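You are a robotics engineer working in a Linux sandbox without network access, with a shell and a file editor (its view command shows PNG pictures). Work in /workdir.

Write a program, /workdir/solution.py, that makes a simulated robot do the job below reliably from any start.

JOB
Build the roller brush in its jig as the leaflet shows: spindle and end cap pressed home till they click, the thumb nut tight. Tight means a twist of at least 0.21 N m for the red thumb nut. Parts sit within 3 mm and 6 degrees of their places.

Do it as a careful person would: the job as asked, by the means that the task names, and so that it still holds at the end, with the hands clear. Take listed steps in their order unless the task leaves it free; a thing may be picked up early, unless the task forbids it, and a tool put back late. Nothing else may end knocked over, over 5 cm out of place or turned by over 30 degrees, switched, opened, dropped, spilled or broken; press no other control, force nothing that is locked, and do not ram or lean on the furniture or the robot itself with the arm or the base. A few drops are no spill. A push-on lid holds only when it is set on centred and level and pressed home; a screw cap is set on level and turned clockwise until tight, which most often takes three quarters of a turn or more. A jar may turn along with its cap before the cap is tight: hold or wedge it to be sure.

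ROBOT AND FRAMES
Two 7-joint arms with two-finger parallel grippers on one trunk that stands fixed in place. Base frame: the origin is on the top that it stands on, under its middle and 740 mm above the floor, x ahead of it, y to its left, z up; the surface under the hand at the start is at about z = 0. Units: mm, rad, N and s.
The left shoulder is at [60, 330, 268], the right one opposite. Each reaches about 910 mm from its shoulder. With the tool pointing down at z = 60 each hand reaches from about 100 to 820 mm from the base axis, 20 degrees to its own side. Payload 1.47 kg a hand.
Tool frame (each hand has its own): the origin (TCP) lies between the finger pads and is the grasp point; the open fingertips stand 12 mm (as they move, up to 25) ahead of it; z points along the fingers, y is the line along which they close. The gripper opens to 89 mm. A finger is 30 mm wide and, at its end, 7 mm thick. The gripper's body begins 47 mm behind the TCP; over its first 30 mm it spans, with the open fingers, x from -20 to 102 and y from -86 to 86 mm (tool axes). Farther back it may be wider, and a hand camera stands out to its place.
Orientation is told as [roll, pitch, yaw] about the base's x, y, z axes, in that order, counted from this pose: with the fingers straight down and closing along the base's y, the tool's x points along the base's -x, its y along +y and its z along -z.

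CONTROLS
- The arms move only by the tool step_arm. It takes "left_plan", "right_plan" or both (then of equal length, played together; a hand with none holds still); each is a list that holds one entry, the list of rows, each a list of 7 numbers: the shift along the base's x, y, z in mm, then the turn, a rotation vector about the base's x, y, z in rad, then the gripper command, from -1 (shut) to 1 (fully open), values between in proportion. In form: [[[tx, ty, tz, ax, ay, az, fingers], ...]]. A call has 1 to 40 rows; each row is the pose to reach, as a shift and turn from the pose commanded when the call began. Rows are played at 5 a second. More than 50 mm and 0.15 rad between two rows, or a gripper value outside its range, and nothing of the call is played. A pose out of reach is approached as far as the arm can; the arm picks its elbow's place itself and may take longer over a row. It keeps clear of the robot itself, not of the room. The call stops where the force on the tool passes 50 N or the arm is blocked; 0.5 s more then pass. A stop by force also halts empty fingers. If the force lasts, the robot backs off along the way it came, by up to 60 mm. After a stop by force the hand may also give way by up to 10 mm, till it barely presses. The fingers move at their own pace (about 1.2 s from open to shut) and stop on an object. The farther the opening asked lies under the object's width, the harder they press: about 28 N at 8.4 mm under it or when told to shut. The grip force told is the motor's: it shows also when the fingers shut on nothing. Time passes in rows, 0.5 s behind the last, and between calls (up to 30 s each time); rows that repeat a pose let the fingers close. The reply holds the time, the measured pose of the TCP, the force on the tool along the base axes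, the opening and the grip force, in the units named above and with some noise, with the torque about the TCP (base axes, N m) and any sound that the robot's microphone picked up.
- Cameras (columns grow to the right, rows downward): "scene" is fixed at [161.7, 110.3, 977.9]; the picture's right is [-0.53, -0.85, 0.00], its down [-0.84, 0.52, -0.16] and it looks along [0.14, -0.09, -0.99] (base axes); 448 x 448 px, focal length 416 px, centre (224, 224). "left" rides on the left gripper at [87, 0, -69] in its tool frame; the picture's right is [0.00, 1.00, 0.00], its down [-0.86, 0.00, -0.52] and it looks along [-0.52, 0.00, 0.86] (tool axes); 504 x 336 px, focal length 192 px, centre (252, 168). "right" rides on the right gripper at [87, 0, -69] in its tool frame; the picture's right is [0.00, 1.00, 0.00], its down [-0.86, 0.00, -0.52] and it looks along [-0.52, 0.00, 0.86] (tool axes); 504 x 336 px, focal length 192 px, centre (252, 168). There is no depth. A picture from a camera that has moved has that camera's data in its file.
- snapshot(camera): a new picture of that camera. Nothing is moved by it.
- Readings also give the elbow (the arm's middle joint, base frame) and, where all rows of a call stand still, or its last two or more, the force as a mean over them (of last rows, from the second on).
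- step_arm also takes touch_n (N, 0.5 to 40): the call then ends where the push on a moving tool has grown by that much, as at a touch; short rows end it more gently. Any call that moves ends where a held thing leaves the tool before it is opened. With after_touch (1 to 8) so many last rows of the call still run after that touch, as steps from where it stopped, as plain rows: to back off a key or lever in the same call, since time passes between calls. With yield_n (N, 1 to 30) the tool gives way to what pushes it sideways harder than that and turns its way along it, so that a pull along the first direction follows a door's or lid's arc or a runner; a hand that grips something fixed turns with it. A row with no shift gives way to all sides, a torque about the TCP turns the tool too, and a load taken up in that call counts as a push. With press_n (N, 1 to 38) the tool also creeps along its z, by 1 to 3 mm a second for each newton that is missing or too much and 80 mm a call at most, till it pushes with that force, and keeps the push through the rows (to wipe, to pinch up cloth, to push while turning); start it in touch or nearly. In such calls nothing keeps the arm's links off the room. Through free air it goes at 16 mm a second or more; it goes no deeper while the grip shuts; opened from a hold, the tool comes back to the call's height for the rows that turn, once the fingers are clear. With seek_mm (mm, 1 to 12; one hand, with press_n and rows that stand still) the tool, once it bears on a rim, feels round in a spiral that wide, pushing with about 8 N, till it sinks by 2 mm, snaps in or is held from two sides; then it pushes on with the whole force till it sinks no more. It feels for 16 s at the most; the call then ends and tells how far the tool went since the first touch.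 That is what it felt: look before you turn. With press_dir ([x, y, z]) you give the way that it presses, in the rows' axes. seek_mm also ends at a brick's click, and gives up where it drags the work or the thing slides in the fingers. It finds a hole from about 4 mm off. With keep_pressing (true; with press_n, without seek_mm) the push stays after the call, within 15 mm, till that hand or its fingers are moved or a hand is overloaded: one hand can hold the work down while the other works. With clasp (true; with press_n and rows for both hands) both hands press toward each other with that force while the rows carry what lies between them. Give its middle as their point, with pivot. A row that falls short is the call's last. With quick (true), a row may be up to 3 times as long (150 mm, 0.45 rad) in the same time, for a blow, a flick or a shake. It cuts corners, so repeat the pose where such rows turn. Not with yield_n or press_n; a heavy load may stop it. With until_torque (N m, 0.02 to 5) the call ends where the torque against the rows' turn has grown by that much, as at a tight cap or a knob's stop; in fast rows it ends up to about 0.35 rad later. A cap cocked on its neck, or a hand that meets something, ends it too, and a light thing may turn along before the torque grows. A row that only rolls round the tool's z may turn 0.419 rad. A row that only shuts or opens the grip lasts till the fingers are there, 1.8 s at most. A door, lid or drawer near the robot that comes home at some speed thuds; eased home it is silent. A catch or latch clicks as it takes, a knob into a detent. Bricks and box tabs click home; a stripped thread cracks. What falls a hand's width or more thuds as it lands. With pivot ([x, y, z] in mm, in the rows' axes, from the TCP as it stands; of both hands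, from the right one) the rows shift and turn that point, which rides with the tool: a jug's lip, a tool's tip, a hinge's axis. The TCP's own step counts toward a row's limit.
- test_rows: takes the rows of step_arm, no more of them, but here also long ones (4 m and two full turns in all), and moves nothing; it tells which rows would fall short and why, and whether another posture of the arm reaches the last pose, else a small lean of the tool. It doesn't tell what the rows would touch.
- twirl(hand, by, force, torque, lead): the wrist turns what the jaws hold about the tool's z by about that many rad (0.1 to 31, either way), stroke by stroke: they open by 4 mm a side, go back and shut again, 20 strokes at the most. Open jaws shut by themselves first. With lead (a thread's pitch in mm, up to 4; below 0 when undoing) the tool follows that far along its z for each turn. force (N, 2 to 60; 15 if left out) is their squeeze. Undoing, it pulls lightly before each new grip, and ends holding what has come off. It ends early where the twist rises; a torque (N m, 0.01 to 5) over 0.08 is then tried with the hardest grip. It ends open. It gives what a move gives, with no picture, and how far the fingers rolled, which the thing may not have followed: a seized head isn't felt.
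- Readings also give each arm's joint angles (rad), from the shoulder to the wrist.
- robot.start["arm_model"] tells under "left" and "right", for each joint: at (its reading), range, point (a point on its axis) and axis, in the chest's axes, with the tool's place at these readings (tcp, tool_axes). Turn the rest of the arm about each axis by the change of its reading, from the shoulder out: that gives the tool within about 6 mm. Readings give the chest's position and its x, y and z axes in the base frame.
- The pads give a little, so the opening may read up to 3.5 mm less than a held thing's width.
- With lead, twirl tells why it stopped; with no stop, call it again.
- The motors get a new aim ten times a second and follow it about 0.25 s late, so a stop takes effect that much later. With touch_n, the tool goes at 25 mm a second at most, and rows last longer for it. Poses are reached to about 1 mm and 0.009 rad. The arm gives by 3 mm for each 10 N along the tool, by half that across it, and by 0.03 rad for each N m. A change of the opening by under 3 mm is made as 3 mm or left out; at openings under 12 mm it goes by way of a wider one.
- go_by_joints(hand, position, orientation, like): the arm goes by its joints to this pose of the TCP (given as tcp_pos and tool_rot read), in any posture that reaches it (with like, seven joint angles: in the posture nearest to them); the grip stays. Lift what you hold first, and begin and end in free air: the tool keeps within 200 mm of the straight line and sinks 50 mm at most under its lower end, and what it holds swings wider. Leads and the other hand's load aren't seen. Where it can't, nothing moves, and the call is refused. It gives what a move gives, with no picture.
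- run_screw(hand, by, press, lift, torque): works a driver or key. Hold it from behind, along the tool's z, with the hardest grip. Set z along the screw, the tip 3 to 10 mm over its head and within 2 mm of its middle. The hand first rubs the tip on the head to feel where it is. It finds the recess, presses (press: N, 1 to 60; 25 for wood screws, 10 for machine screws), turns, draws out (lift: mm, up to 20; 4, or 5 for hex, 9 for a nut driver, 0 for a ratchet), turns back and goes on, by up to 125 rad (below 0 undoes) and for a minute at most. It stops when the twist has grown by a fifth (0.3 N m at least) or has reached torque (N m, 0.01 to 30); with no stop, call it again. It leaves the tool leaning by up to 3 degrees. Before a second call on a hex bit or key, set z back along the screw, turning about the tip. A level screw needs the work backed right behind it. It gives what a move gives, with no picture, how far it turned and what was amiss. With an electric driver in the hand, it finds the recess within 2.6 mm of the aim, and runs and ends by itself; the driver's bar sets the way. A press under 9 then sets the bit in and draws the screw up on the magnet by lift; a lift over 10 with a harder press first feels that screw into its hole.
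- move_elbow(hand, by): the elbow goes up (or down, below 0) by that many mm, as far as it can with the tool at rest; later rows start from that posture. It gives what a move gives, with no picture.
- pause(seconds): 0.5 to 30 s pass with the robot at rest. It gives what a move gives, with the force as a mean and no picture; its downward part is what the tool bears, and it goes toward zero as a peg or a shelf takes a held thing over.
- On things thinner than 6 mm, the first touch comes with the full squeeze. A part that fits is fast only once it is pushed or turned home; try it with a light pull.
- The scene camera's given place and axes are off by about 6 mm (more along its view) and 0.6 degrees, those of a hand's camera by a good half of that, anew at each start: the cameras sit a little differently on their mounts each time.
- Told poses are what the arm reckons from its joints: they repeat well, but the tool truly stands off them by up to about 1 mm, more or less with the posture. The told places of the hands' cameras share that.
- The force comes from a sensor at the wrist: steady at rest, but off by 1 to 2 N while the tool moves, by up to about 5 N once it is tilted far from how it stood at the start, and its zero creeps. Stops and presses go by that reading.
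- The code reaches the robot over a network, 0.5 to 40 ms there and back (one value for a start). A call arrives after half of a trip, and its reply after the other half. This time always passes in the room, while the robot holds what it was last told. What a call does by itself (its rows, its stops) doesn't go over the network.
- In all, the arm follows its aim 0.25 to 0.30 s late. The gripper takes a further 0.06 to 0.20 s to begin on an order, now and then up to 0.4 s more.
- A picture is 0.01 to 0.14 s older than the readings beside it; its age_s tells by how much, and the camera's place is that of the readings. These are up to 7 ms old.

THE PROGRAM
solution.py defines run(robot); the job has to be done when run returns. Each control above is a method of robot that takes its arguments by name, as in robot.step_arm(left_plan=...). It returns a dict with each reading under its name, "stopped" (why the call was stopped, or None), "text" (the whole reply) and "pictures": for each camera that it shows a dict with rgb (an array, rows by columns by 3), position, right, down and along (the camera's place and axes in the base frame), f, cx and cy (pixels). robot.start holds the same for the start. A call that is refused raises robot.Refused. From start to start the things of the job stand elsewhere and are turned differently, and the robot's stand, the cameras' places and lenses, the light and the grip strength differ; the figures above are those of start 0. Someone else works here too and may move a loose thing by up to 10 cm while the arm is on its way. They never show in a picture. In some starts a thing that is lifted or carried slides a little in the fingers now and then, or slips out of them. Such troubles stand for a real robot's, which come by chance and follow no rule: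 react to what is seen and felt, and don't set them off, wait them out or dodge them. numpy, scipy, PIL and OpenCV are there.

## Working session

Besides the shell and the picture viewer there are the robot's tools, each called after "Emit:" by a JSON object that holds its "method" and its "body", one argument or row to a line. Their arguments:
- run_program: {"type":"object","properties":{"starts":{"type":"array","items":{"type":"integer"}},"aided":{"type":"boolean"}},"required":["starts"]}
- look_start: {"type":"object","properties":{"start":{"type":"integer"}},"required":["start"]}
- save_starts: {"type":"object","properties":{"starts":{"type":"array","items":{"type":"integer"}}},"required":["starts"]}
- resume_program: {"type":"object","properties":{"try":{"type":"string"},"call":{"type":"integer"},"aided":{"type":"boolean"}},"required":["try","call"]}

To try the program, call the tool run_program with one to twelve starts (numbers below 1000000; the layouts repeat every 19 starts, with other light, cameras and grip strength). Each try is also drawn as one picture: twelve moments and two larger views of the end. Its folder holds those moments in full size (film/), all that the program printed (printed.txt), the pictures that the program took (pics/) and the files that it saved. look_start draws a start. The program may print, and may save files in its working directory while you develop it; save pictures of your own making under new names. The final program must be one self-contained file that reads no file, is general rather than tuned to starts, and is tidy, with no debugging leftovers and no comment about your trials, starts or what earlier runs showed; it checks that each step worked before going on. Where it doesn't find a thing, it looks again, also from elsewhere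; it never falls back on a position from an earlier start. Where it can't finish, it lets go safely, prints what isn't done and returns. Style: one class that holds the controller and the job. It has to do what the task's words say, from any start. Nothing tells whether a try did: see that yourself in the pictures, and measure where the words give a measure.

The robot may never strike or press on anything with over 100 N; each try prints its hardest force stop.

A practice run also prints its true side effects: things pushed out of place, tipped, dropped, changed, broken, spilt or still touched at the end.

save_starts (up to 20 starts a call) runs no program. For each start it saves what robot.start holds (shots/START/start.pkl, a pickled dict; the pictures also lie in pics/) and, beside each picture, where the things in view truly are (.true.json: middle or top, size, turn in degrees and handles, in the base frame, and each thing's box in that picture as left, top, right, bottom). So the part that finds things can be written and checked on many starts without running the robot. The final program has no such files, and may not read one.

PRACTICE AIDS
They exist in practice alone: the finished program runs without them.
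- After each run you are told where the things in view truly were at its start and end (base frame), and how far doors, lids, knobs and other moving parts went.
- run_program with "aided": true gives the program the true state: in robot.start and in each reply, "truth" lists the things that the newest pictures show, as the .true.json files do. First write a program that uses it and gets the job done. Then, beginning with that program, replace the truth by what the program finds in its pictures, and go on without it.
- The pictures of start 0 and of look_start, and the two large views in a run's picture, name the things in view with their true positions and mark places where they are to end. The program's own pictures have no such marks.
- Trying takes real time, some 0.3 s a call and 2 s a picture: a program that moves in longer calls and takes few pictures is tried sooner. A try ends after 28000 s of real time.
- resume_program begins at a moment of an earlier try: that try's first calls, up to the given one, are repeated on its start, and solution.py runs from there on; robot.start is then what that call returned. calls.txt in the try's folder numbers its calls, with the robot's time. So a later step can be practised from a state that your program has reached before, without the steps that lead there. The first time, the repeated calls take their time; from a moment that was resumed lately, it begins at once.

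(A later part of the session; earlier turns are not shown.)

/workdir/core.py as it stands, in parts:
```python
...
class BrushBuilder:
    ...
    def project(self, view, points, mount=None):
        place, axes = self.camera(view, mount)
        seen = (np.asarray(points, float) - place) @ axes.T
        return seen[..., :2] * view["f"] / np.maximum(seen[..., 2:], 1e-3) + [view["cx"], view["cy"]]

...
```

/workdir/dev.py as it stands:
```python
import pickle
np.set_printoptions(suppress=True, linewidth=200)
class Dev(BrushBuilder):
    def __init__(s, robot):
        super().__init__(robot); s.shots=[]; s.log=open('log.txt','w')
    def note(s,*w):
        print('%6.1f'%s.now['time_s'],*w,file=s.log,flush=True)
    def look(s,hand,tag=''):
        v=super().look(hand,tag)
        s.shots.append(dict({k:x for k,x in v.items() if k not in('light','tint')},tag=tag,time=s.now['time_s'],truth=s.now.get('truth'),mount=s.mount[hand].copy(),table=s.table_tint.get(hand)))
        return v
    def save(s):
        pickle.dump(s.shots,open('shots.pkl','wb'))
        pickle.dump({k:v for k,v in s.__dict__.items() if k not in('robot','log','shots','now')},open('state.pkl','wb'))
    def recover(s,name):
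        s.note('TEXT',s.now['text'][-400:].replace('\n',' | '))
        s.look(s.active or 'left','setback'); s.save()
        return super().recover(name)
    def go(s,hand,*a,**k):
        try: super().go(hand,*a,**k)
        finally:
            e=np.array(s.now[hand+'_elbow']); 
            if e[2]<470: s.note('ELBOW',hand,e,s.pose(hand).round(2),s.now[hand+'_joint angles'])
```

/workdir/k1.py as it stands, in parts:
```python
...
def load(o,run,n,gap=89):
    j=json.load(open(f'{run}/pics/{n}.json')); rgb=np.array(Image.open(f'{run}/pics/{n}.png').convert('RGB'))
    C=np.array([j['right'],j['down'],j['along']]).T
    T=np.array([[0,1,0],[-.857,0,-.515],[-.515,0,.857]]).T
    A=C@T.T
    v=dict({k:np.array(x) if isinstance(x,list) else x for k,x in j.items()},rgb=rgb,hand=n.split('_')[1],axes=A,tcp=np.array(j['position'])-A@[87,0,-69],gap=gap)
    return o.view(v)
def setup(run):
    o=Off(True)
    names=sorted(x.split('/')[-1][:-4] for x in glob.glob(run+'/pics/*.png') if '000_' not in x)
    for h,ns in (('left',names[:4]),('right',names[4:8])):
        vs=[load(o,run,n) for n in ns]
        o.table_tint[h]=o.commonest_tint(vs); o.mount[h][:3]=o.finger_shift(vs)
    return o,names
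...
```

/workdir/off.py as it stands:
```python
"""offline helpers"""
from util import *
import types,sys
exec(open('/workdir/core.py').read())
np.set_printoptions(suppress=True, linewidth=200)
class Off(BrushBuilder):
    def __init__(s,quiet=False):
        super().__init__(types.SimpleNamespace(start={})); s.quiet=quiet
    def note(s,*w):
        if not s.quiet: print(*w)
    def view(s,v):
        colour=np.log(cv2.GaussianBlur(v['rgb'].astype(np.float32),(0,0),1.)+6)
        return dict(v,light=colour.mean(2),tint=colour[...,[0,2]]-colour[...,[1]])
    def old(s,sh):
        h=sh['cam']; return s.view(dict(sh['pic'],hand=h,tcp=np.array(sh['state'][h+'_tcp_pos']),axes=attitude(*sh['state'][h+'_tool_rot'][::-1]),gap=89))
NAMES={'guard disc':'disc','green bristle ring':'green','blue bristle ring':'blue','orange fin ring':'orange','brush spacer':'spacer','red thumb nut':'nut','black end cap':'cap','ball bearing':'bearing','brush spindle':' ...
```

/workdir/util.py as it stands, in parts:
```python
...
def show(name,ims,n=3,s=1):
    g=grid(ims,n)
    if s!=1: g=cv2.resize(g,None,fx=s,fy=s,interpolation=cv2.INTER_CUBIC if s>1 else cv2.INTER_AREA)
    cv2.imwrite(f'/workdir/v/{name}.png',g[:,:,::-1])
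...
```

Emit:
{"method": "run_program", "body": {
  "starts": [182,191,192,193,194,195,196,197,198,199],
  "aided": false
}}

```text
start 182: the program ran to its end; ended at 886 s after 459 calls; force stops 0; side effects: none; picture: runs/045_start182/film.png
truly, at the start (base frame, mm): guard disc middle [400.0, 60.0, 4.0], turned 79.0 degrees; green bristle ring middle [324.0, 281.0, 10.0], turned 65.0 degrees; brush spacer middle [261.0, -142.0, 5.0], turned -36.0 degrees; orange fin ring middle [327.0, 423.0, 10.0], turned -7.0 degrees; brush spacer middle [434.0, -236.0, 5.0], turned -82.0 degrees; blue bristle ring middle [218.0, 109.0, 10.0], turned 123.0 degrees; green bristle ring middle [359.0, 173.0, 10.0], turned 173.0 degrees; guard disc middle [327.0, -63.0, 4.0], turned -24.0 degrees; ball bearing middle [420.0, -105.0, 40.0], turned -90.0 degrees; brush spindle middle [420.0, -165.0, 112.0], turned -90.0 degrees; red thumb nut middle [206.0, -169.0, 6.0], turned -149.0 degrees; black end cap middle [321.0, -189.0, 10.0], turned -84.0 degrees; dip tube middle [358.0, -300.0, 71.0], turned -90.0 degrees; dip tube middle [415.0, -300.0, 71.0], turned -90.0 degrees; spindle block middle [420.0, -140.0, 21.0], turned -90.0 degrees; dip tube middle [472.0, -300.0, 71.0], turned -90.0 degrees
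truly, at the end (base frame, mm): guard disc middle [310.0, 60.0, 39.0], turned 75.0 degrees; green bristle ring middle [310.0, 60.0, 173.0], turned 89.0 degrees; brush spacer middle [310.0, 60.0, 158.0], turned -35.0 degrees; blue bristle ring middle [310.0, 60.0, 143.0], turned 89.0 degrees; brush spacer middle [310.0, 60.0, 98.0], turned -36.0 degrees; orange fin ring middle [310.0, 60.0, 113.0], turned -31.0 degrees; brush spacer middle [310.0, 60.0, 128.0], turned -57.0 degrees; blue bristle ring middle [310.0, 60.0, 83.0], turned 149.0 degrees; brush spacer middle [310.0, 60.0, 68.0], turned -35.0 degrees; green bristle ring middle [310.0, 60.0, 53.0], turned 149.0 degrees; guard disc middle [310.0, 60.0, 187.0], turned -25.0 degrees; ball bearing middle [310.0, 60.0, 206.0], turned -89.0 degrees; brush spindle middle [310.0, 60.0, 114.0], turned -90.0 degrees; red thumb nut middle [310.0, 60.0, 197.0], turned -177.0 degrees; black end cap middle [310.0, 60.0, 215.0], turned -84.0 degrees; blue bottle middle [290.0, -390.0, 61.0], turned -90.0 degrees
Setback: the fingers didn't close on the spacer.
The brush is built.

start 191: the program ran to its end; ended at 850 s after 476 calls; force stops 0; side effects: none; picture: runs/045_start191/film.png
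truly, at the start (base frame, mm): guard disc middle [269.0, 216.0, 4.0], turned 66.0 degrees; brush spacer middle [445.0, -161.0, 5.0], turned 17.0 degrees; blue bristle ring middle [185.0, 312.0, 10.0], turned -96.0 degrees; brush spacer middle [155.0, 224.0, 5.0], turned 139.0 degrees; orange fin ring middle [396.0, 195.0, 10.0], turned -1.0 degrees; brush spacer middle [233.0, 36.0, 5.0], turned -124.0 degrees; blue bristle ring middle [391.0, 401.0, 10.0], turned 94.0 degrees; brush spacer middle [264.0, -81.0, 5.0], turned -117.0 degrees; green bristle ring middle [303.0, 372.0, 10.0], turned -11.0 degrees; guard disc middle [416.0, 54.0, 4.0], turned 47.0 degrees; ball bearing middle [353.0, -33.0, 40.0], turned -92.0 degrees; brush spindle middle [350.0, -93.0, 112.0], turned -92.0 degrees; black end cap middle [205.0, -51.0, 10.0], turned 79.0 degrees; roller brush leaflet middle [600.0, 32.0, 133.0], turned -93.0 degrees; spindle block middle [351.0, -68.0, 21.0], turned -92.0 degrees; dip tube middle [415.0, -250.0, 71.0], turned -90.0 degrees
truly, at the end (base frame, mm): guard disc middle [310.0, 110.0, 39.0], turned 48.0 degrees; green bristle ring middle [310.0, 110.0, 173.0], turned -31.0 degrees; brush spacer middle [310.0, 109.0, 158.0], turned 89.0 degrees; blue bristle ring middle [310.0, 110.0, 83.0], turned -90.0 degrees; brush spacer middle [310.0, 110.0, 128.0], turned -149.0 degrees; orange fin ring middle [310.0, 110.0, 113.0], turned -30.0 degrees; brush spacer middle [310.0, 110.0, 68.0], turned -127.0 degrees; blue bristle ring middle [310.0, 110.0, 143.0], turned 90.0 degrees; brush spacer middle [310.0, 110.0, 98.0], turned -120.0 degrees; green bristle ring middle [310.0, 110.0, 53.0], turned -30.0 degrees; guard disc middle [310.0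, 110.0, 187.0], turned 40.0 degrees; ball bearing middle [310.0, 110.0, 206.0], turned -94.0 degrees; brush spindle middle [310.0, 110.0, 114.0], turned -90.0 degrees; red thumb nut middle [310.0, 110.0, 197.0], turned -20.0 degrees; black end cap middle [310.0, 110.0, 215.0], turned 67.0 degrees; green bottle middle [370.0, -340.0, 61.0], turned -90.0 degrees
Setback: the fingers didn't close on the spacer.
The brush is built.

start 192: the program ran to its end; ended at 834 s after 429 calls; force stops 0; side effects: none; picture: runs/045_start192/film.png
truly, at the start (base frame, mm): guard disc middle [263.0, 64.0, 4.0], turned -144.0 degrees; green bristle ring middle [321.0, 282.0, 10.0], turned 74.0 degrees; brush spacer middle [290.0, -90.0, 5.0], turned 62.0 degrees; blue bristle ring middle [326.0, 168.0, 10.0], turned 40.0 degrees; brush spacer middle [168.0, -21.0, 5.0], turned 152.0 degrees; orange fin ring middle [417.0, 168.0, 10.0], turned 68.0 degrees; brush spacer middle [287.0, -277.0, 5.0], turned 132.0 degrees; blue bristle ring middle [106.0, 178.0, 10.0], turned -112.0 degrees; brush spacer middle [356.0, -123.0, 5.0], turned -136.0 degrees; green bristle ring middle [446.0, 274.0, 10.0], turned 74.0 degrees; guard disc middle [483.0, 12.0, 4.0], turned 72.0 degrees; ball bearing middle [430.0, -178.0, 40.0], turned -90.0 degrees; brush spindle middle [430.0, -238.0, 112.0], turned -90.0 degrees; red thumb nut middle [463.0, -63.0, 6.0], turned -54.0 degrees; black end cap middle [258.0, -187.0, 10.0], turned -27.0 degrees; dip tube middle [408.0, -350.0, 71.0], turned -90.0 degrees
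truly, at the end (base frame, mm): guard disc middle [360.0, 10.0, 39.0], turned -144.0 degrees; green bristle ring middle [360.0, 10.0, 53.0], turned 90.0 degrees; brush spacer middle [360.0, 10.0, 68.0], turned 53.0 degrees; blue bristle ring middle [360.0, 10.0, 83.0], turned 30.0 degrees; brush spacer middle [360.0, 10.0, 128.0], turned 152.0 degrees; orange fin ring middle [360.0, 10.0, 113.0], turned 89.0 degrees; brush spacer middle [360.0, 10.0, 158.0], turned 133.0 degrees; blue bristle ring middle [360.0, 10.0, 143.0], turned -91.0 degrees; brush spacer middle [360.0, 10.0, 98.0], turned -137.0 degrees; green bristle ring middle [360.0, 10.0, 173.0], turned 90.0 degrees; guard disc middle [360.0, 10.0, 187.0], turned 73.0 degrees; ball bearing middle [360.0, 10.0, 206.0], turned -90.0 degrees; brush spindle middle [360.0, 10.0, 114.0], turned -90.0 degrees; red thumb nut middle [360.0, 10.0, 197.0], turned -72.0 degrees; black end cap middle [360.0, 10.0, 215.0], turned -27.0 degrees; dip tube middle [408.0, -350.0, 71.0], turned -90.0 degrees
Setback: the spacer slipped out of the fingers.
The brush is built.

start 193: the program ran to its end; ended at 820 s after 433 calls; force stops 0; side effects: none; picture: runs/045_start193/film.png
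truly, at the start (base frame, mm): guard disc middle [107.0, 189.0, 4.0], turned 105.0 degrees; green bristle ring middle [247.0, 484.0, 10.0], turned -125.0 degrees; brush spacer middle [220.0, 25.0, 5.0], turned 15.0 degrees; blue bristle ring middle [421.0, 303.0, 10.0], turned 52.0 degrees; brush spacer middle [438.0, 135.0, 5.0], turned -152.0 degrees; orange fin ring middle [514.0, 315.0, 10.0], turned 17.0 degrees; brush spacer middle [419.0, 193.0, 5.0], turned 153.0 degrees; blue bristle ring middle [513.0, 181.0, 10.0], turned -137.0 degrees; brush spacer middle [335.0, 315.0, 5.0], turned -166.0 degrees; green bristle ring middle [329.0, 443.0, 10.0], turned -98.0 degrees; guard disc middle [517.0, 73.0, 4.0], turned 87.0 degrees; ball bearing middle [455.0, -16.0, 40.0], turned -79.0 degrees; brush spindle middle [466.0, -75.0, 112.0], turned -79.0 degrees; red thumb nut middle [340.0, -54.0, 6.0], turned 121.0 degrees; black end cap middle [282.0, 57.0, 10.0], turned 1.0 degrees; spindle block middle [462.0, -50.0, 21.0], turned -79.0 degrees
truly, at the end (base frame, mm): guard disc middle [360.0, 160.0, 187.0], turned 122.0 degrees; green bristle ring middle [360.0, 160.0, 173.0], turned -151.0 degrees; brush spacer middle [360.0, 160.0, 158.0], turned 40.0 degrees; blue bristle ring middle [360.0, 160.0, 143.0], turned 30.0 degrees; brush spacer middle [360.0, 160.0, 68.0], turned -164.0 degrees; orange fin ring middle [360.0, 160.0, 113.0], turned 30.0 degrees; brush spacer middle [360.0, 160.0, 98.0], turned -160.0 degrees; blue bristle ring middle [360.0, 160.0, 83.0], turned 150.0 degrees; brush spacer middle [360.0, 160.0, 128.0], turned -160.0 degrees; green bristle ring middle [360.0, 160.0, 53.0], turned -90.0 degrees; guard disc middle [360.0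, 160.0, 39.0], turned -33.0 degrees; red thumb nut middle [360.0, 160.0, 197.0], turned 61.0 degrees; black end cap middle [360.0, 160.0, 215.0], turned 2.0 degrees; blue neck ring middle [255.0, -404.0, 5.0], turned -90.0 degrees; blue bottle middle [340.0, -290.0, 61.0], turned -90.0 degrees; green bottle middle [420.0, -290.0, 61.0], turned -90.0 degrees
The brush is built.

start 194: the program ran to its end; ended at 888 s after 477 calls; force stops 0; side effects: none; picture: runs/045_start194/film.png
truly, at the start (base frame, mm): guard disc middle [391.0, 324.0, 4.0], turned -33.0 degrees; green bristle ring middle [61.0, 76.0, 10.0], turned 180.0 degrees; brush spacer middle [154.0, 193.0, 5.0], turned -177.0 degrees; blue bristle ring middle [201.0, 483.0, 10.0], turned 49.0 degrees; brush spacer middle [210.0, 291.0, 5.0], turned -19.0 degrees; orange fin ring middle [480.0, 431.0, 10.0], turned -157.0 degrees; brush spacer middle [79.0, 170.0, 5.0], turned 149.0 degrees; blue bristle ring middle [172.0, 87.0, 10.0], turned 93.0 degrees; brush spacer middle [132.0, 0.0, 5.0], turned -4.0 degrees; green bristle ring middle [217.0, 392.0, 10.0], turned -31.0 degrees; guard disc middle [343.0, 74.0, 4.0], turned -11.0 degrees; ball bearing middle [323.0, -23.0, 40.0], turned -93.0 degrees; brush spindle middle [320.0, -83.0, 112.0], turned -93.0 degrees; red thumb nut middle [371.0, 199.0, 6.0], turned 30.0 degrees; black end cap middle [314.0, 159.0, 10.0], turned -91.0 degrees; dip tube middle [422.0, -200.0, 71.0], turned -90.0 degrees
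truly, at the end (base frame, mm): guard disc middle [260.0, 160.0, 187.0], turned -33.0 degrees; green bristle ring middle [260.0, 160.0, 53.0], turned -90.0 degrees; blue bristle ring middle [260.0, 160.0, 143.0], turned 29.0 degrees; orange fin ring middle [260.0, 160.0, 113.0], turned -150.0 degrees; blue bristle ring middle [260.0, 160.0, 83.0], turned 90.0 degrees; green bristle ring middle [260.0, 160.0, 173.0], turned -91.0 degrees; guard disc middle [260.0, 160.0, 39.0], turned -13.0 degrees; red thumb nut middle [260.0, 160.0, 197.0], turned -8.0 degrees; black end cap middle [260.0, 160.0, 215.0], turned -47.0 degrees; sprayer leaflet middle [569.0, -500.0, 133.0], turned -90.0 degrees; green bottle middle [320.0, -290.0, 61.0], turned -90.0 degrees; yellow bottle middle [400.0, -290.0, 61.0], turned -90.0 degrees; blue bottle middle [240.0, -290.0, 61.0], turned -90.0 degrees; dip tube middle [308.0, -200.0, 71.0], turned -90.0 degrees; dip tube middle [365.0, -200.0, 71.0], turned -90.0 degrees; blue neck ring middle [155.0, -404.0, 5.0], turned -90.0 degrees
The brush is built.

start 195: the program ran to its end; ended at 899 s after 475 calls; force stops 0; side effects: none; picture: runs/045_start195/film.png
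truly, at the start (base frame, mm): guard disc middle [421.0, 442.0, 4.0], turned 151.0 degrees; green bristle ring middle [304.0, 458.0, 10.0], turned -169.0 degrees; brush spacer middle [322.0, 71.0, 5.0], turned 97.0 degrees; blue bristle ring middle [99.0, 167.0, 10.0], turned 12.0 degrees; brush spacer middle [296.0, -11.0, 5.0], turned 178.0 degrees; orange fin ring middle [346.0, 188.0, 10.0], turned 22.0 degrees; brush spacer middle [342.0, 284.0, 5.0], turned -118.0 degrees; blue bristle ring middle [206.0, 256.0, 10.0], turned -122.0 degrees; brush spacer middle [118.0, -37.0, 5.0], turned 70.0 degrees; green bristle ring middle [231.0, 24.0, 10.0], turned 81.0 degrees; guard disc middle [164.0, 417.0, 4.0], turned 45.0 degrees; ball bearing middle [370.0, -5.0, 40.0], turned -90.0 degrees; brush spindle middle [370.0, -65.0, 112.0], turned -90.0 degrees; red thumb nut middle [119.0, 58.0, 6.0], turned 120.0 degrees; black end cap middle [164.0, -189.0, 10.0], turned 121.0 degrees; dip tube middle [422.0, -200.0, 71.0], turned -90.0 degrees
truly, at the end (base frame, mm): guard disc middle [260.0, 160.0, 187.0], turned 142.0 degrees; green bristle ring middle [260.0, 160.0, 173.0], turned -158.0 degrees; brush spacer middle [260.0, 160.0, 68.0], turned 129.0 degrees; blue bristle ring middle [260.0, 160.0, 83.0], turned 30.0 degrees; brush spacer middle [260.0, 160.0, 128.0], turned -180.0 degrees; orange fin ring middle [260.0, 160.0, 113.0], turned 30.0 degrees; brush spacer middle [260.0, 160.0, 98.0], turned -127.0 degrees; blue bristle ring middle [260.0, 160.0, 143.0], turned -30.0 degrees; brush spacer middle [260.0, 160.0, 158.0], turned 36.0 degrees; green bristle ring middle [260.0, 160.0, 53.0], turned 90.0 degrees; guard disc middle [260.0, 160.0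, 39.0], turned 50.0 degrees; red thumb nut middle [260.0, 160.0, 197.0], turned 100.0 degrees; black end cap middle [260.0, 160.0, 215.0], turned 154.0 degrees; sprayer leaflet middle [569.0, -500.0, 133.0], turned -90.0 degrees; yellow bottle middle [400.0, -290.0, 61.0], turned -90.0 degrees; blue bottle middle [240.0, -290.0, 61.0], turned -90.0 degrees
Setback: the left hand didn't get down to the disc.
The brush is built.

start 196: the program ran to its end; ended at 878 s after 564 calls; force stops 0; side effects: none; picture: runs/045_start196/film.png
truly, at the start (base frame, mm): guard disc middle [453.0, 392.0, 4.0], turned -74.0 degrees; green bristle ring middle [317.0, -4.0, 10.0], turned -34.0 degrees; brush spacer middle [416.0, 58.0, 5.0], turned 162.0 degrees; blue bristle ring middle [331.0, 327.0, 10.0], turned -3.0 degrees; brush spacer middle [335.0, -111.0, 5.0], turned -5.0 degrees; orange fin ring middle [253.0, 344.0, 10.0], turned -83.0 degrees; brush spacer middle [251.0, -194.0, 5.0], turned 163.0 degrees; blue bristle ring middle [334.0, 243.0, 10.0], turned 4.0 degrees; brush spacer middle [168.0, -19.0, 5.0], turned -120.0 degrees; green bristle ring middle [426.0, 287.0, 10.0], turned -34.0 degrees; guard disc middle [429.0, 155.0, 4.0], turned 54.0 degrees; ball bearing middle [478.0, -57.0, 40.0], turned -90.0 degrees; brush spindle middle [478.0, -117.0, 112.0], turned -90.0 degrees; red thumb nut middle [396.0, -47.0, 6.0], turned 85.0 degrees; black end cap middle [484.0, 78.0, 10.0], turned 34.0 degrees; dip tube middle [408.0, -250.0, 71.0], turned -90.0 degrees
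truly, at the end (base frame, mm): guard disc middle [453.0, 392.0, 4.0], turned -74.0 degrees; green bristle ring middle [360.0, 110.0, 53.0], turned -30.0 degrees; brush spacer middle [360.0, 110.0, 68.0], turned 154.0 degrees; blue bristle ring middle [360.0, 110.0, 143.0], turned -30.0 degrees; brush spacer middle [360.0, 110.0, 98.0], turned 6.0 degrees; orange fin ring middle [360.0, 110.0, 113.0], turned 32.0 degrees; brush spacer middle [372.0, -191.0, 15.0], turned 79.0 degrees; blue bristle ring middle [360.0, 110.0, 83.0], turned 30.0 degrees; brush spacer middle [360.0, 110.0, 128.0], turned -119.0 degrees; green bristle ring middle [426.0, 287.0, 10.0], turned -34.0 degrees; guard disc middle [360.0, 110.0, 39.0], turned 93.0 degrees; ball bearing middle [478.0, -57.0, 40.0], turned -90.0 degrees; brush spindle middle [360.0, 110.0, 114.0], turned -90.0 degrees; red thumb nut middle [396.0, -47.0, 6.0], turned 85.0 degrees; black end cap middle [484.0, 78.0, 10.0], turned 34.0 degrees; blue bottle middle [340.0, -340.0, 61.0], turned -90.0 degrees
Setback: the spacer slipped out of the fingers.
Setback: the fingers didn't close on the spacer.
Setback: the right arm fell short.
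Setback: no hand reaches the spacer.
Setback: the left hand didn't get down to the spacer.
Setback: no hand reaches the spacer.
Not done. Still to be fitted: spacer, green, disc, nut, bearing, cap.

start 197: the program ran to its end; ended at 834 s after 439 calls; force stops 0; side effects: none; picture: runs/045_start197/film.png
truly, at the start (base frame, mm): guard disc middle [347.0, 385.0, 4.0], turned -115.0 degrees; green bristle ring middle [201.0, 36.0, 10.0], turned -105.0 degrees; brush spacer middle [164.0, 281.0, 5.0], turned -104.0 degrees; blue bristle ring middle [482.0, 445.0, 10.0], turned -55.0 degrees; brush spacer middle [417.0, -13.0, 5.0], turned 45.0 degrees; orange fin ring middle [392.0, 160.0, 10.0], turned -30.0 degrees; brush spacer middle [223.0, 151.0, 5.0], turned -68.0 degrees; blue bristle ring middle [255.0, 226.0, 10.0], turned 172.0 degrees; brush spacer middle [142.0, 193.0, 5.0], turned 145.0 degrees; green bristle ring middle [254.0, 309.0, 10.0], turned -109.0 degrees; guard disc middle [316.0, -10.0, 4.0], turned 116.0 degrees; ball bearing middle [409.0, -81.0, 40.0], turned -85.0 degrees; brush spindle middle [414.0, -141.0, 112.0], turned -85.0 degrees; black end cap middle [533.0, -158.0, 10.0], turned 54.0 degrees; roller brush leaflet middle [598.0, 114.0, 133.0], turned -88.0 degrees; spindle block middle [412.0, -116.0, 21.0], turned -85.0 degrees
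truly, at the end (base frame, mm): guard disc middle [310.0, 110.0, 187.0], turned -118.0 degrees; green bristle ring middle [310.0, 110.0, 53.0], turned -91.0 degrees; brush spacer middle [310.0, 110.0, 158.0], turned -78.0 degrees; blue bristle ring middle [310.0, 110.0, 143.0], turned -32.0 degrees; brush spacer middle [310.0, 110.0, 98.0], turned 43.0 degrees; orange fin ring middle [310.0, 110.0, 113.0], turned -31.0 degrees; brush spacer middle [310.0, 110.0, 68.0], turned -68.0 degrees; blue bristle ring middle [310.0, 110.0, 83.0], turned 149.0 degrees; brush spacer middle [310.0, 110.0, 128.0], turned -162.0 degrees; green bristle ring middle [310.0, 110.0, 173.0], turned -92.0 degrees; guard disc middle [310.0, 110.0, 39.0], turned 130.0 degrees; brush spindle middle [310.0, 110.0, 114.0], turned -90.0 degrees; red thumb nut middle [310.0, 110.0, 197.0], turned 50.0 degrees; black end cap middle [310.0, 110.0, 215.0], turned 153.0 degrees; blue bottle middle [290.0, -340.0, 61.0], turned -90.0 degrees; green bottle middle [370.0, -340.0, 61.0], turned -90.0 degrees
The brush is built.

start 198: the program ran to its end; ended at 830 s after 441 calls; force stops 0; side effects: none; picture: runs/045_start198/film.png
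truly, at the start (base frame, mm): guard disc middle [443.0, 387.0, 4.0], turned 178.0 degrees; green bristle ring middle [120.0, 142.0, 10.0], turned 145.0 degrees; brush spacer middle [117.0, -59.0, 5.0], turned -113.0 degrees; blue bristle ring middle [253.0, 220.0, 10.0], turned 80.0 degrees; brush spacer middle [381.0, 21.0, 5.0], turned 70.0 degrees; orange fin ring middle [338.0, 95.0, 10.0], turned -90.0 degrees; brush spacer middle [423.0, 169.0, 5.0], turned -32.0 degrees; green bristle ring middle [304.0, 351.0, 10.0], turned 87.0 degrees; guard disc middle [499.0, 228.0, 4.0], turned -78.0 degrees; ball bearing middle [480.0, 52.0, 40.0], turned -83.0 degrees; brush spindle middle [488.0, -8.0, 112.0], turned -83.0 degrees; red thumb nut middle [513.0, 127.0, 6.0], turned 54.0 degrees; black end cap middle [420.0, 269.0, 10.0], turned 151.0 degrees; dip tube middle [465.0, -150.0, 71.0], turned -90.0 degrees; dip tube middle [408.0, -150.0, 71.0], turned -90.0 degrees; dip tube middle [522.0, -150.0, 71.0], turned -90.0 degrees
truly, at the end (base frame, mm): guard disc middle [360.0, 209.0, 187.0], turned 178.0 degrees; green bristle ring middle [360.0, 210.0, 173.0], turned 149.0 degrees; brush spacer middle [360.0, 210.0, 158.0], turned -141.0 degrees; blue bristle ring middle [360.0, 210.0, 83.0], turned 90.0 degrees; brush spacer middle [360.0, 210.0, 98.0], turned 88.0 degrees; orange fin ring middle [360.0, 210.0, 113.0], turned -90.0 degrees; brush spacer middle [360.0, 210.0, 68.0], turned -30.0 degrees; blue bristle ring middle [360.0, 210.0, 143.0], turned -31.0 degrees; brush spacer middle [360.0, 210.0, 128.0], turned 145.0 degrees; green bristle ring middle [360.0, 210.0, 53.0], turned 90.0 degrees; guard disc middle [360.0, 210.0, 39.0],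 turned -65.0 degrees; red thumb nut middle [360.0, 210.0, 197.0], turned 35.0 degrees; black end cap middle [360.0, 210.0, 215.0], turned 133.0 degrees; blue neck ring middle [255.0, -354.0, 5.0], turned -90.0 degrees; peg board middle [410.0, -695.0, 26.0], turned -90.0 degrees; yellow neck ring middle [255.0, -286.0, 5.0], turned -90.0 degrees
The brush is built.

start 199: the program ran to its end; ended at 847 s after 436 calls; force stops 0; side effects: none; picture: runs/045_start199/film.png
truly, at the start (base frame, mm): guard disc middle [321.0, 521.0, 4.0], turned 153.0 degrees; green bristle ring middle [108.0, 449.0, 10.0], turned -16.0 degrees; brush spacer middle [417.0, 79.0, 5.0], turned -146.0 degrees; blue bristle ring middle [197.0, 474.0, 10.0], turned 178.0 degrees; orange fin ring middle [340.0, 434.0, 10.0], turned 173.0 degrees; brush spacer middle [283.0, -126.0, 5.0], turned 152.0 degrees; blue bristle ring middle [342.0, 174.0, 10.0], turned -5.0 degrees; brush spacer middle [150.0, 41.0, 5.0], turned -90.0 degrees; green bristle ring middle [320.0, 276.0, 10.0], turned -150.0 degrees; guard disc middle [202.0, -85.0, 4.0], turned -159.0 degrees; ball bearing middle [370.0, -5.0, 40.0], turned -90.0 degrees; brush spindle middle [370.0, -65.0, 112.0], turned -90.0 degrees; red thumb nut middle [273.0, -24.0, 6.0], turned 134.0 degrees; black end cap middle [212.0, 25.0, 10.0], turned -180.0 degrees; dip tube middle [422.0, -200.0, 71.0], turned -90.0 degrees; dip tube middle [365.0, -200.0, 71.0], turned -90.0 degrees
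truly, at the end (base frame, mm): guard disc middle [260.0, 160.0, 187.0], turned 152.0 degrees; green bristle ring middle [260.0, 160.0, 173.0], turned -91.0 degrees; brush spacer middle [260.0, 160.0, 98.0], turned -140.0 degrees; blue bristle ring middle [260.0, 160.0, 143.0], turned 149.0 degrees; brush spacer middle [260.0, 160.0, 128.0], turned 164.0 degrees; orange fin ring middle [260.0, 160.0, 113.0], turned 149.0 degrees; brush spacer middle [260.0, 160.0, 158.0], turned -158.0 degrees; blue bristle ring middle [260.0, 160.0, 83.0], turned -31.0 degrees; brush spacer middle [260.0, 160.0, 68.0], turned -98.0 degrees; green bristle ring middle [260.0, 160.0, 53.0], turned -150.0 degrees; guard disc middle [260.0, 160.0, 39.0], turned -141.0 degrees; red thumb nut middle [260.0, 160.0, 197.0], turned 93.0 degrees; black end cap middle [260.0, 160.0, 215.0], turned -169.0 degrees; sprayer leaflet middle [569.0, -500.0, 133.0], turned -90.0 degrees; green bottle middle [320.0, -290.0, 61.0], turned -90.0 degrees; yellow bottle middle [400.0, -290.0, 61.0], turned -90.0 degrees
The brush is built.
```

```bash
cd /workdir; ls runs/045_start196/pics/*.png | sed 's/.*\///; s/.png//' | tail -75 | tr '\n' ' '; echo; grep -n -v step_arm runs/045_start195/calls.txt | tail -40; cat mkres.py r1.py r3.py t5.py
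```

```text
391_right 393_right 395_right 397_right 402_left 405_left 408_left 410_left 412_left 414_left 419_right 421_right 423_right 425_right 438_left 440_left 442_left 445_left 449_right 451_right 453_right 455_right 459_left 462_left 465_left 467_left 469_left 473_right 475_right 477_right 479_right 488_left 491_left 493_left 495_left 499_right 501_right 503_right 505_right 509_left 512_left 515_left 517_left 519_left 523_right 525_right 527_right 529_right 532_right 536_left 538_left 540_left 543_left 547_right 549_right 551_right 553_right 557_left 570_left 573_left 575_left 577_left 581_right 583_right 585_right 587_right 591_left 594_left 596_left 598_left 600_left 605_right 607_right 609_right 611_right 
327:327 508.8 s test_rows
329:329 513.3 s snapshot
333:333 517.7 s test_rows
338:338 526.6 s test_rows
340:340 531.2 s snapshot
345:345 538.6 s snapshot
353:353 548.7 s snapshot
354:354 549.0 s test_rows
356:356 552.5 s snapshot
361:361 560.4 s snapshot
366:366 567.4 s snapshot
367:367 567.9 s test_rows
378:378 588.8 s test_rows
380:380 592.8 s snapshot
385:385 600.6 s snapshot
390:390 606.2 s snapshot
391:391 606.5 s test_rows
393:393 610.4 s snapshot
398:398 617.5 s snapshot
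401:401 684.8 s twirl
404:404 752.2 s twirl
408:408 794.1 s twirl
411:411 809.1 s twirl
413:413 810.5 s snapshot
414:414 810.7 s test_rows
416:416 813.8 s snapshot
422:422 822.4 s snapshot
429:429 830.9 s snapshot
431:431 833.8 s test_rows
433:433 837.5 s snapshot
437:437 843.3 s test_rows
443:443 857.6 s move_elbow
444:444 857.6 s test_rows
446:446 863.0 s snapshot
451:451 870.8 s snapshot
468:468 890.2 s snapshot
470:470 891.4 s test_rows
472:472 892.1 s test_rows
474:474 897.2 s move_elbow
475:475 898.8 s go_by_joints
import pickle,sys,base64
st=pickle.load(open(sys.argv[1]+'/state.pkl','rb'))
keep={k:st[k] for k in('mount','table_tint','jig','socket','block')}
src=open('core.py').read()+open('dev.py').read()+'import base64\nSTATE=pickle.loads(base64.b64decode(%r))\n'%base64.b64encode(pickle.dumps(keep))+open(sys.argv[2]).read()
open('solution.py','w').write(src)
def run(robot):
    b=Dev(robot)
    try: b.prepare()
    finally: b.save()
class Dev2(Dev):
    def call(s,control,**a):
        r=super().call(control,**a)
        if control=='twirl':
            h=a['hand']; keep=dict(s.now); s.note('TW',r['text'][:160],'...',[l for l in r['text'].split('\n') if 'heard' in l],s.now[h+'_ft_force'],s.now[h+'_torque'],s.width(h))
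            s.look(h,'twirled'); t=s.now['truth']; t=t['things'] if isinstance(t,dict) else t
            s.note('TRUE',[(x['centre'],x['foot_top_z'],x['yaw'],x['tilt']) for x in t if 'nut' in x['name']])
        return r
def run(robot):
    b=Dev2(robot)
    try: b.build()
    finally: b.save()
def run(robot):
    b=Dev(robot); h='left'; b.active=h; b.gap[h]=42
    def rep(tag):
        r=dict(b.now); b.look(h); t=b.now['truth']; t=t['things'] if isinstance(t,dict) else t
        print(tag,(r.get('stopped') or '')[:22],b.tcp(h)[2],np.degrees(b.pose(h)[3]).round(1),b.width(h),r[h+'_torque'][2],[x['yaw'] for x in t if 'nut' in x['name']])
    rep('start')
    for k in range(2):
        b.nudge(h,z=194.5+27.9-b.tcp(h)[2],hold=1)
        b.call('twirl',hand=h,by=31,force=15,torque=.3,lead=1.25); rep('tw')
    b.nudge(h,z=-2); b.call('pause',seconds=1); rep('open'); b.grip(h,10); b.call('pause',seconds=1); rep('shut')
    for k in range(14):
        b.nudge(h,turn=-.008,hold=3); rep('turn')
        if abs(b.now[h+'_torque'][2])>.42: break
    b.save()
```

View /workdir/runs/045_start196/film.png

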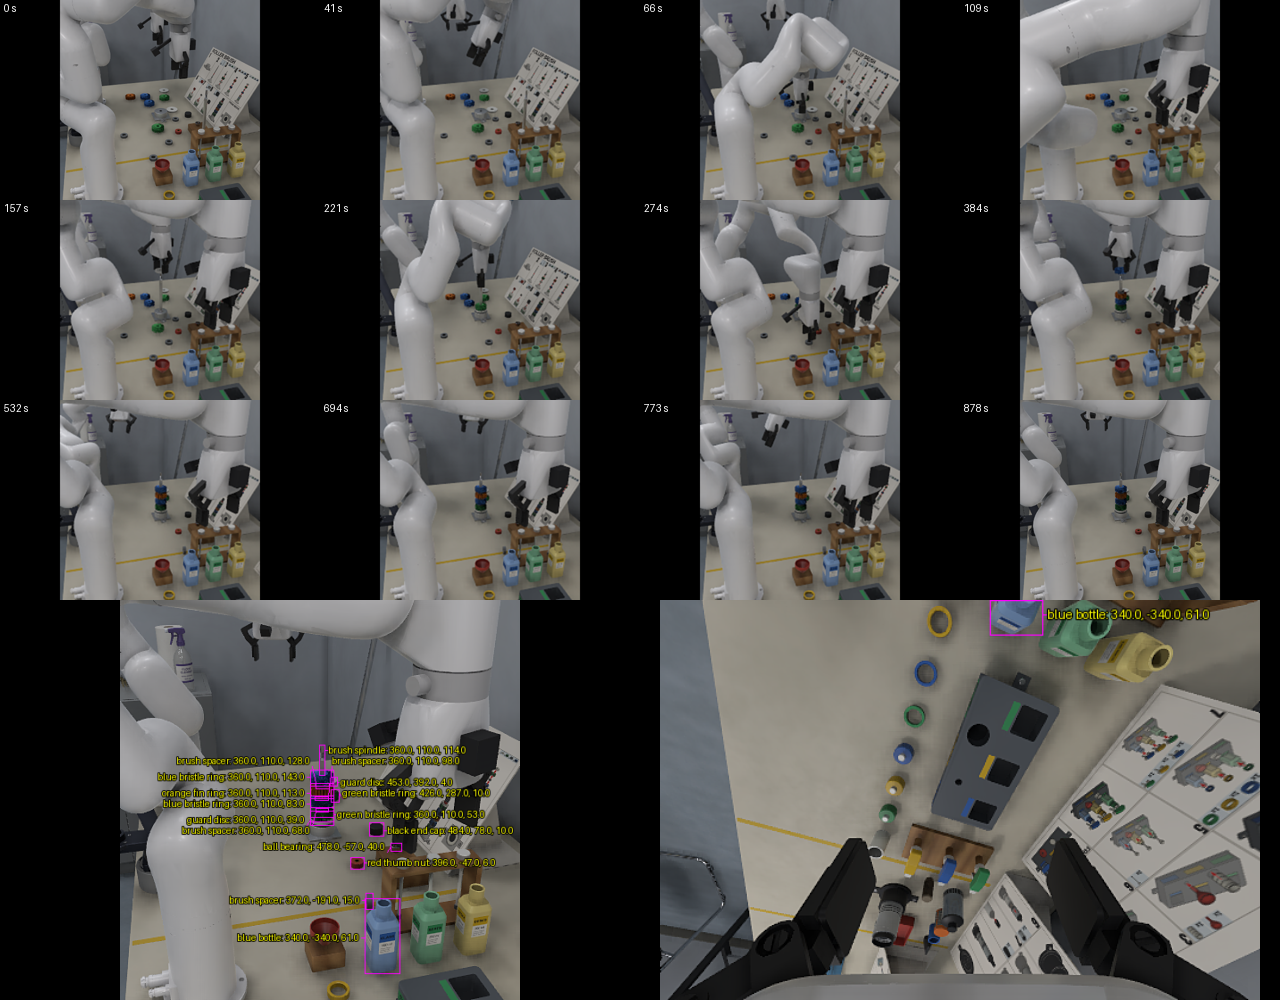

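```bash
cd /workdir && cat > k8.py <<'E'
from k1 import *
run='runs/045_start196'; o,names=setup(run)
ims=[]
for n in names:
    k=int(n[:3])
    if k<360: continue
    v=load(o,run,n); p=np.array([372,-191,15.]); u=o.project(v,p)
    print(n,v['tcp'].round(),u.round()) if v['tcp'][2]<300 else 0
    if v['tcp'][2]<280:
        im=v['rgb'].copy(); cv2.putText(im,n,(4,14),0,.5,(255,255,0)); cv2.circle(im,tuple(int(x) for x in u.clip(-99,999)),25,(255,0,255)); ims.append(im)
show('k8',ims,3)
ims=[]
for n in names:
    if int(n[:3])<380: continue
    v=load(o,run,n); u=o.project(v,[372,-191,15.]).round().astype(int)
    if 30<u[0]<474 and 30<u[1]<200 and v['tcp'][2]>280:
        im=cv2.resize(v['rgb'][u[1]-30:u[1]+30,u[0]-30:u[0]+30],None,fx=3,fy=3,interpolation=cv2.INTER_CUBIC); cv2.putText(im,n,(4,14),0,.5,(255,255,0)); ims.append(im)
show('k8b',ims[:24],8)
E
python3 k8.py
```

```text
376_left [204. 516.  94.] [-2895.  5412.]
402_left [-28. 528.  94.] [1221.  308.]
405_left [-111.  523.  114.] [1071. -519.]
459_left [533. 263. 110.] [-68912299. -37896753.]
509_left [327. 535. 117.] [ 14232952. -95192028.]
532_right [ 280. -463.   93.] [70. 58.]
557_left [515. 234. 117.] [-4255. -1622.]
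591_left [437. 535. 116.] [ 10252377. -94769571.]
```

View /workdir/v/k8.png

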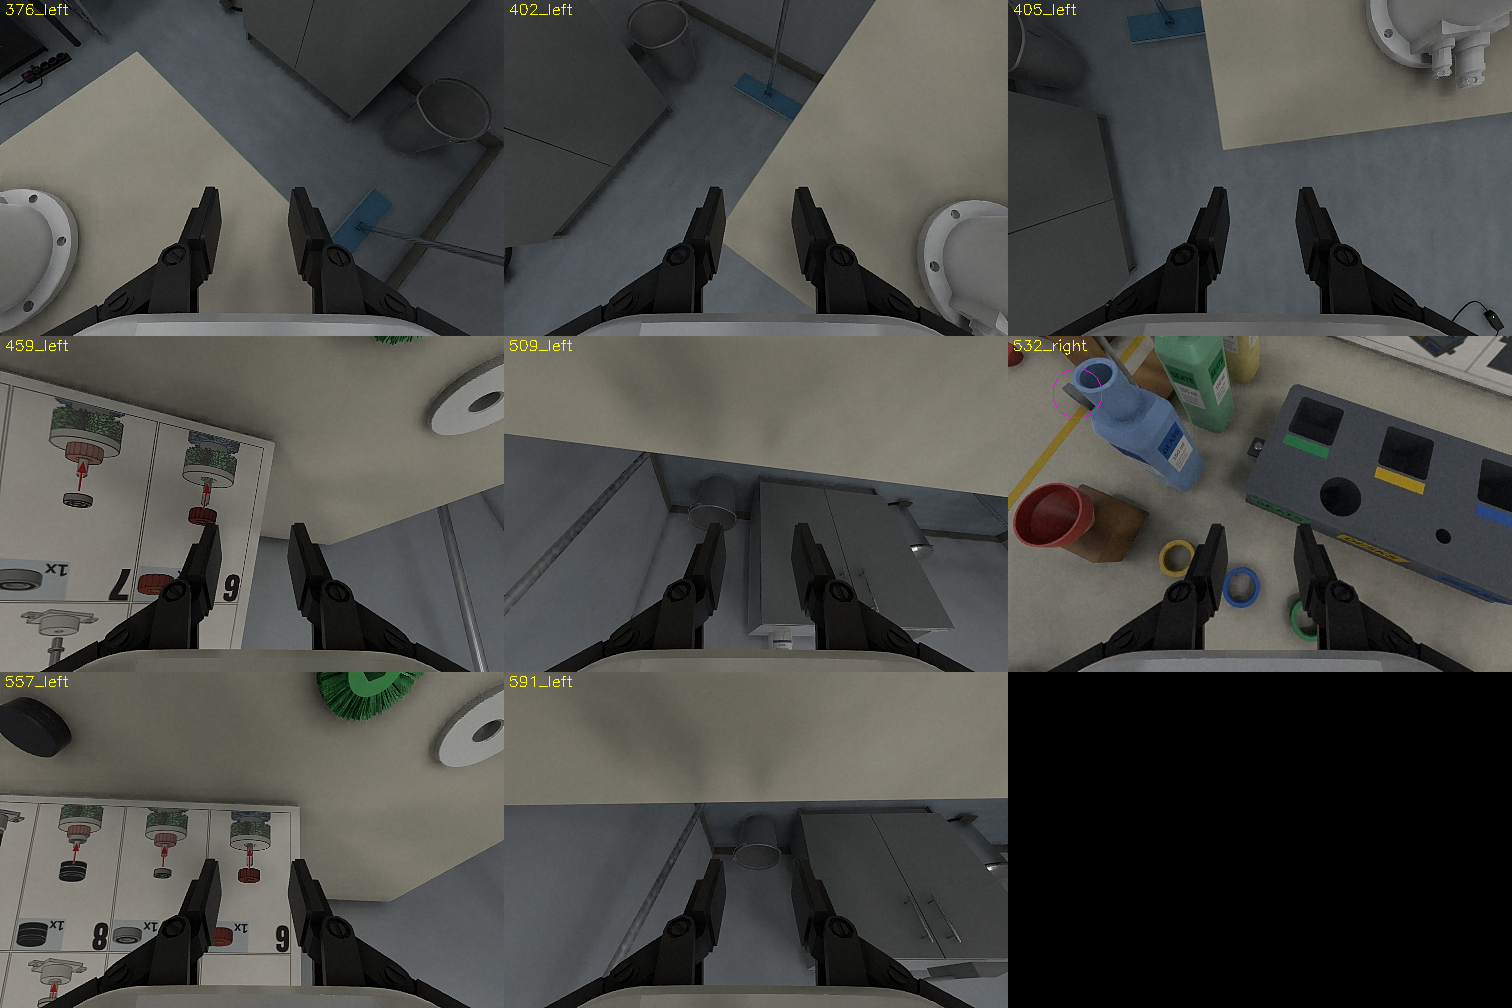

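View /workdir/v/k8b.png

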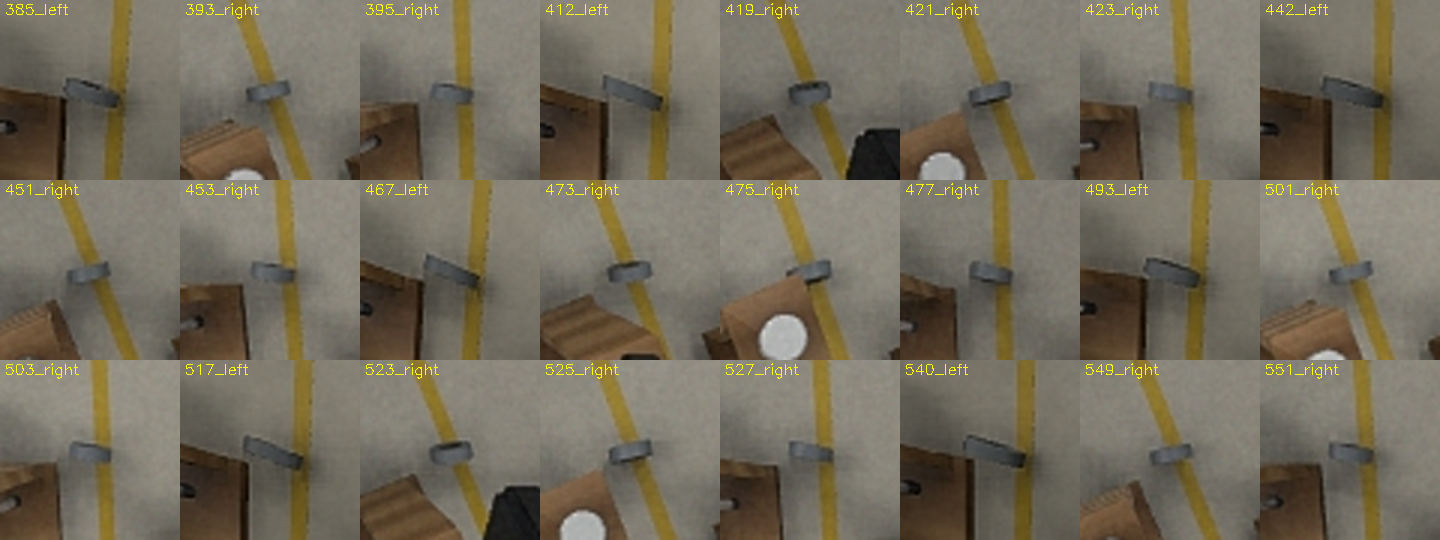

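```bash
cd /workdir && cp final.py old/final_045.py && sed -n 366,413p runs/045_start195/calls.txt | tr '\n' ';' && cat > solution.py <<'E'
def run(robot):
    print({k:v for k,v in robot.start.items() if k.startswith('left') or k in('stopped','time_s')})
    print(robot.start['text'][:400])
    for cam in ('left','scene'):
        t=robot.snapshot(camera=cam)['truth']; t=t['things'] if isinstance(t,dict) else t
        print(cam,[(x['name'],x['centre'],x['yaw'],x['tilt']) for x in t if x['centre'][2]>150 and x['centre'][2]<230])
E
```

```text
366 567.4 s snapshot;367 567.9 s test_rows;368 570.8 s step_arm;369 575.0 s step_arm;370 576.3 s step_arm;371 577.0 s step_arm;372 579.9 s step_arm;373 584.5 s step_arm;374 585.9 s step_arm;375 586.6 s step_arm;376 587.5 s step_arm;377 588.7 s step_arm;378 588.8 s test_rows;379 592.8 s step_arm;380 592.8 s snapshot;381 593.8 s step_arm;382 595.5 s step_arm;383 596.6 s step_arm;384 600.6 s step_arm;385 600.6 s snapshot;386 601.5 s step_arm;387 603.7 s step_arm;388 604.8 s step_arm;389 606.2 s step_arm;390 606.2 s snapshot;391 606.5 s test_rows;392 610.4 s step_arm;393 610.4 s snapshot;394 611.5 s step_arm;395 613.2 s step_arm;396 614.5 s step_arm;397 617.5 s step_arm;398 617.5 s snapshot;399 618.5 s step_arm;400 620.4 s step_arm;401 684.8 s twirl;402 689.2 s step_arm;403 689.9 s step_arm;404 752.2 s twirl;405 755.1 s step_arm;406 755.9 s step_arm;407 756.6 s step_arm;408 794.1 s twirl;409 795.8 s step_arm;410 796.6 s step_arm;411 809.1 s twirl;412 810.4 s step_arm;413 810.5 s snapshot;
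```

Emit:
{"method": "resume_program", "body": {
  "try": "045_start195",
  "call": 400,
  "aided": true
}}

```text
start 195: the program ran to its end; ended at 620 s after 2 calls; force stops 0; side effects: rb nut is still touched; picture: runs/046_start195/film.png
truly, at the start (base frame, mm): guard disc middle [421.0, 442.0, 4.0], turned 151.0 degrees; green bristle ring middle [304.0, 458.0, 10.0], turned -169.0 degrees; brush spacer middle [322.0, 71.0, 5.0], turned 97.0 degrees; blue bristle ring middle [99.0, 167.0, 10.0], turned 12.0 degrees; brush spacer middle [296.0, -11.0, 5.0], turned 178.0 degrees; orange fin ring middle [346.0, 188.0, 10.0], turned 22.0 degrees; brush spacer middle [342.0, 284.0, 5.0], turned -118.0 degrees; blue bristle ring middle [206.0, 256.0, 10.0], turned -122.0 degrees; brush spacer middle [118.0, -37.0, 5.0], turned 70.0 degrees; green bristle ring middle [231.0, 24.0, 10.0], turned 81.0 degrees; guard disc middle [164.0, 417.0, 4.0], turned 45.0 degrees; ball bearing middle [370.0, -5.0, 40.0], turned -90.0 degrees; brush spindle middle [370.0, -65.0, 112.0], turned -90.0 degrees; red thumb nut middle [119.0, 58.0, 6.0], turned 120.0 degrees; black end cap middle [164.0, -189.0, 10.0], turned 121.0 degrees; dip tube middle [422.0, -200.0, 71.0], turned -90.0 degrees
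truly, at the end (base frame, mm): guard disc middle [260.0, 160.0, 186.0], turned 152.0 degrees; green bristle ring middle [260.0, 160.0, 172.0], turned -150.0 degrees; brush spacer middle [260.0, 160.0, 68.0], turned 129.0 degrees; blue bristle ring middle [260.0, 160.0, 83.0], turned 30.0 degrees; brush spacer middle [260.0, 160.0, 127.0], turned -179.0 degrees; orange fin ring middle [260.0, 160.0, 113.0], turned 30.0 degrees; brush spacer middle [260.0, 160.0, 98.0], turned -127.0 degrees; blue bristle ring middle [260.0, 160.0, 142.0], turned -30.0 degrees; brush spacer middle [260.0, 160.0, 157.0], turned 36.0 degrees; green bristle ring middle [260.0, 160.0, 53.0], turned 91.0 degrees; guard disc middle [260.0, 160.0, 39.0], turned 50.0 degrees; ball bearing middle [370.0, -5.0, 40.0], turned -90.0 degrees; brush spindle middle [260.0, 160.0, 114.0], turned -90.0 degrees; red thumb nut middle [260.0, 160.0, 204.0], turned 138.0 degrees; black end cap middle [164.0, -189.0, 10.0], turned 121.0 degrees; spindle block middle [370.0, -40.0, 21.0], turned -90.0 degrees
{'stopped': "stopped in row 1 (left hand): the force on the tool changed by as much as was asked; the commanded pose now lies on the row's line, as far along as the tool got", 'time_s': 620.4, 'left_tcp_pos': [260.5, 159.8, 225.8], 'left_tool_rot': [0.0, 0.004, 0.302], 'left_ft_force': [-0.1, 0.1, 1.1], 'left_torque': [0.02, 0.03, 0.02], 'left_grip_width': 28.0, 'left_grasp_force': 28.2, 'left_joint angles': [0.389, -0.775, 0.26, 2.667, 0.194, 1.241, -2.327], 'left_elbow': [-101.2, 380.9, 512.9], "left joints allow a turn about the tool's z of": [2.269, -4.712]}
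time_s: 620.4
left_tcp_pos: [260.5, 159.8, 225.8]
left_tool_rot: [0.0, 0.004, 0.302]
left_ft_force: [-0.1, 0.1, 1.1]
left_torque: [0.02, 0.03, 0.02]
left_grip_width: 28.0
left_grasp_force: 28.2
left_joint angles: [0.389, -0.775, 0.26, 2.667, 0.194, 1.241, -2.327]
left_elbow: [-101.2, 380.9, 512.9]
right_tcp_pos: [330.8, -499.0, 339.9]
right_tool_rot: [0.0, 0.005, -1.194]
right_ft_force: [-0.3, -0.
left [('guard disc', [260.0, 160.0, 186.0], 152.0, 0), ('green bristle ring', [260.0, 160.0, 172.0], -150.0, 0), ('brush spacer', [260.0, 160.0, 157.0], 36.0, 0), ('red thumb nut', [260.0, 160.0, 204.0], 138.0, 0)]
scene [('guard disc', [260.0, 160.0, 186.0], 152.0, 0), ('green bristle ring', [260.0, 160.0, 172.0], -150.0, 0), ('brush spacer', [260.0, 160.0, 157.0], 36.0, 0), ('red thumb nut', [260.0, 160.0, 204.0], 138.0, 0)]
```

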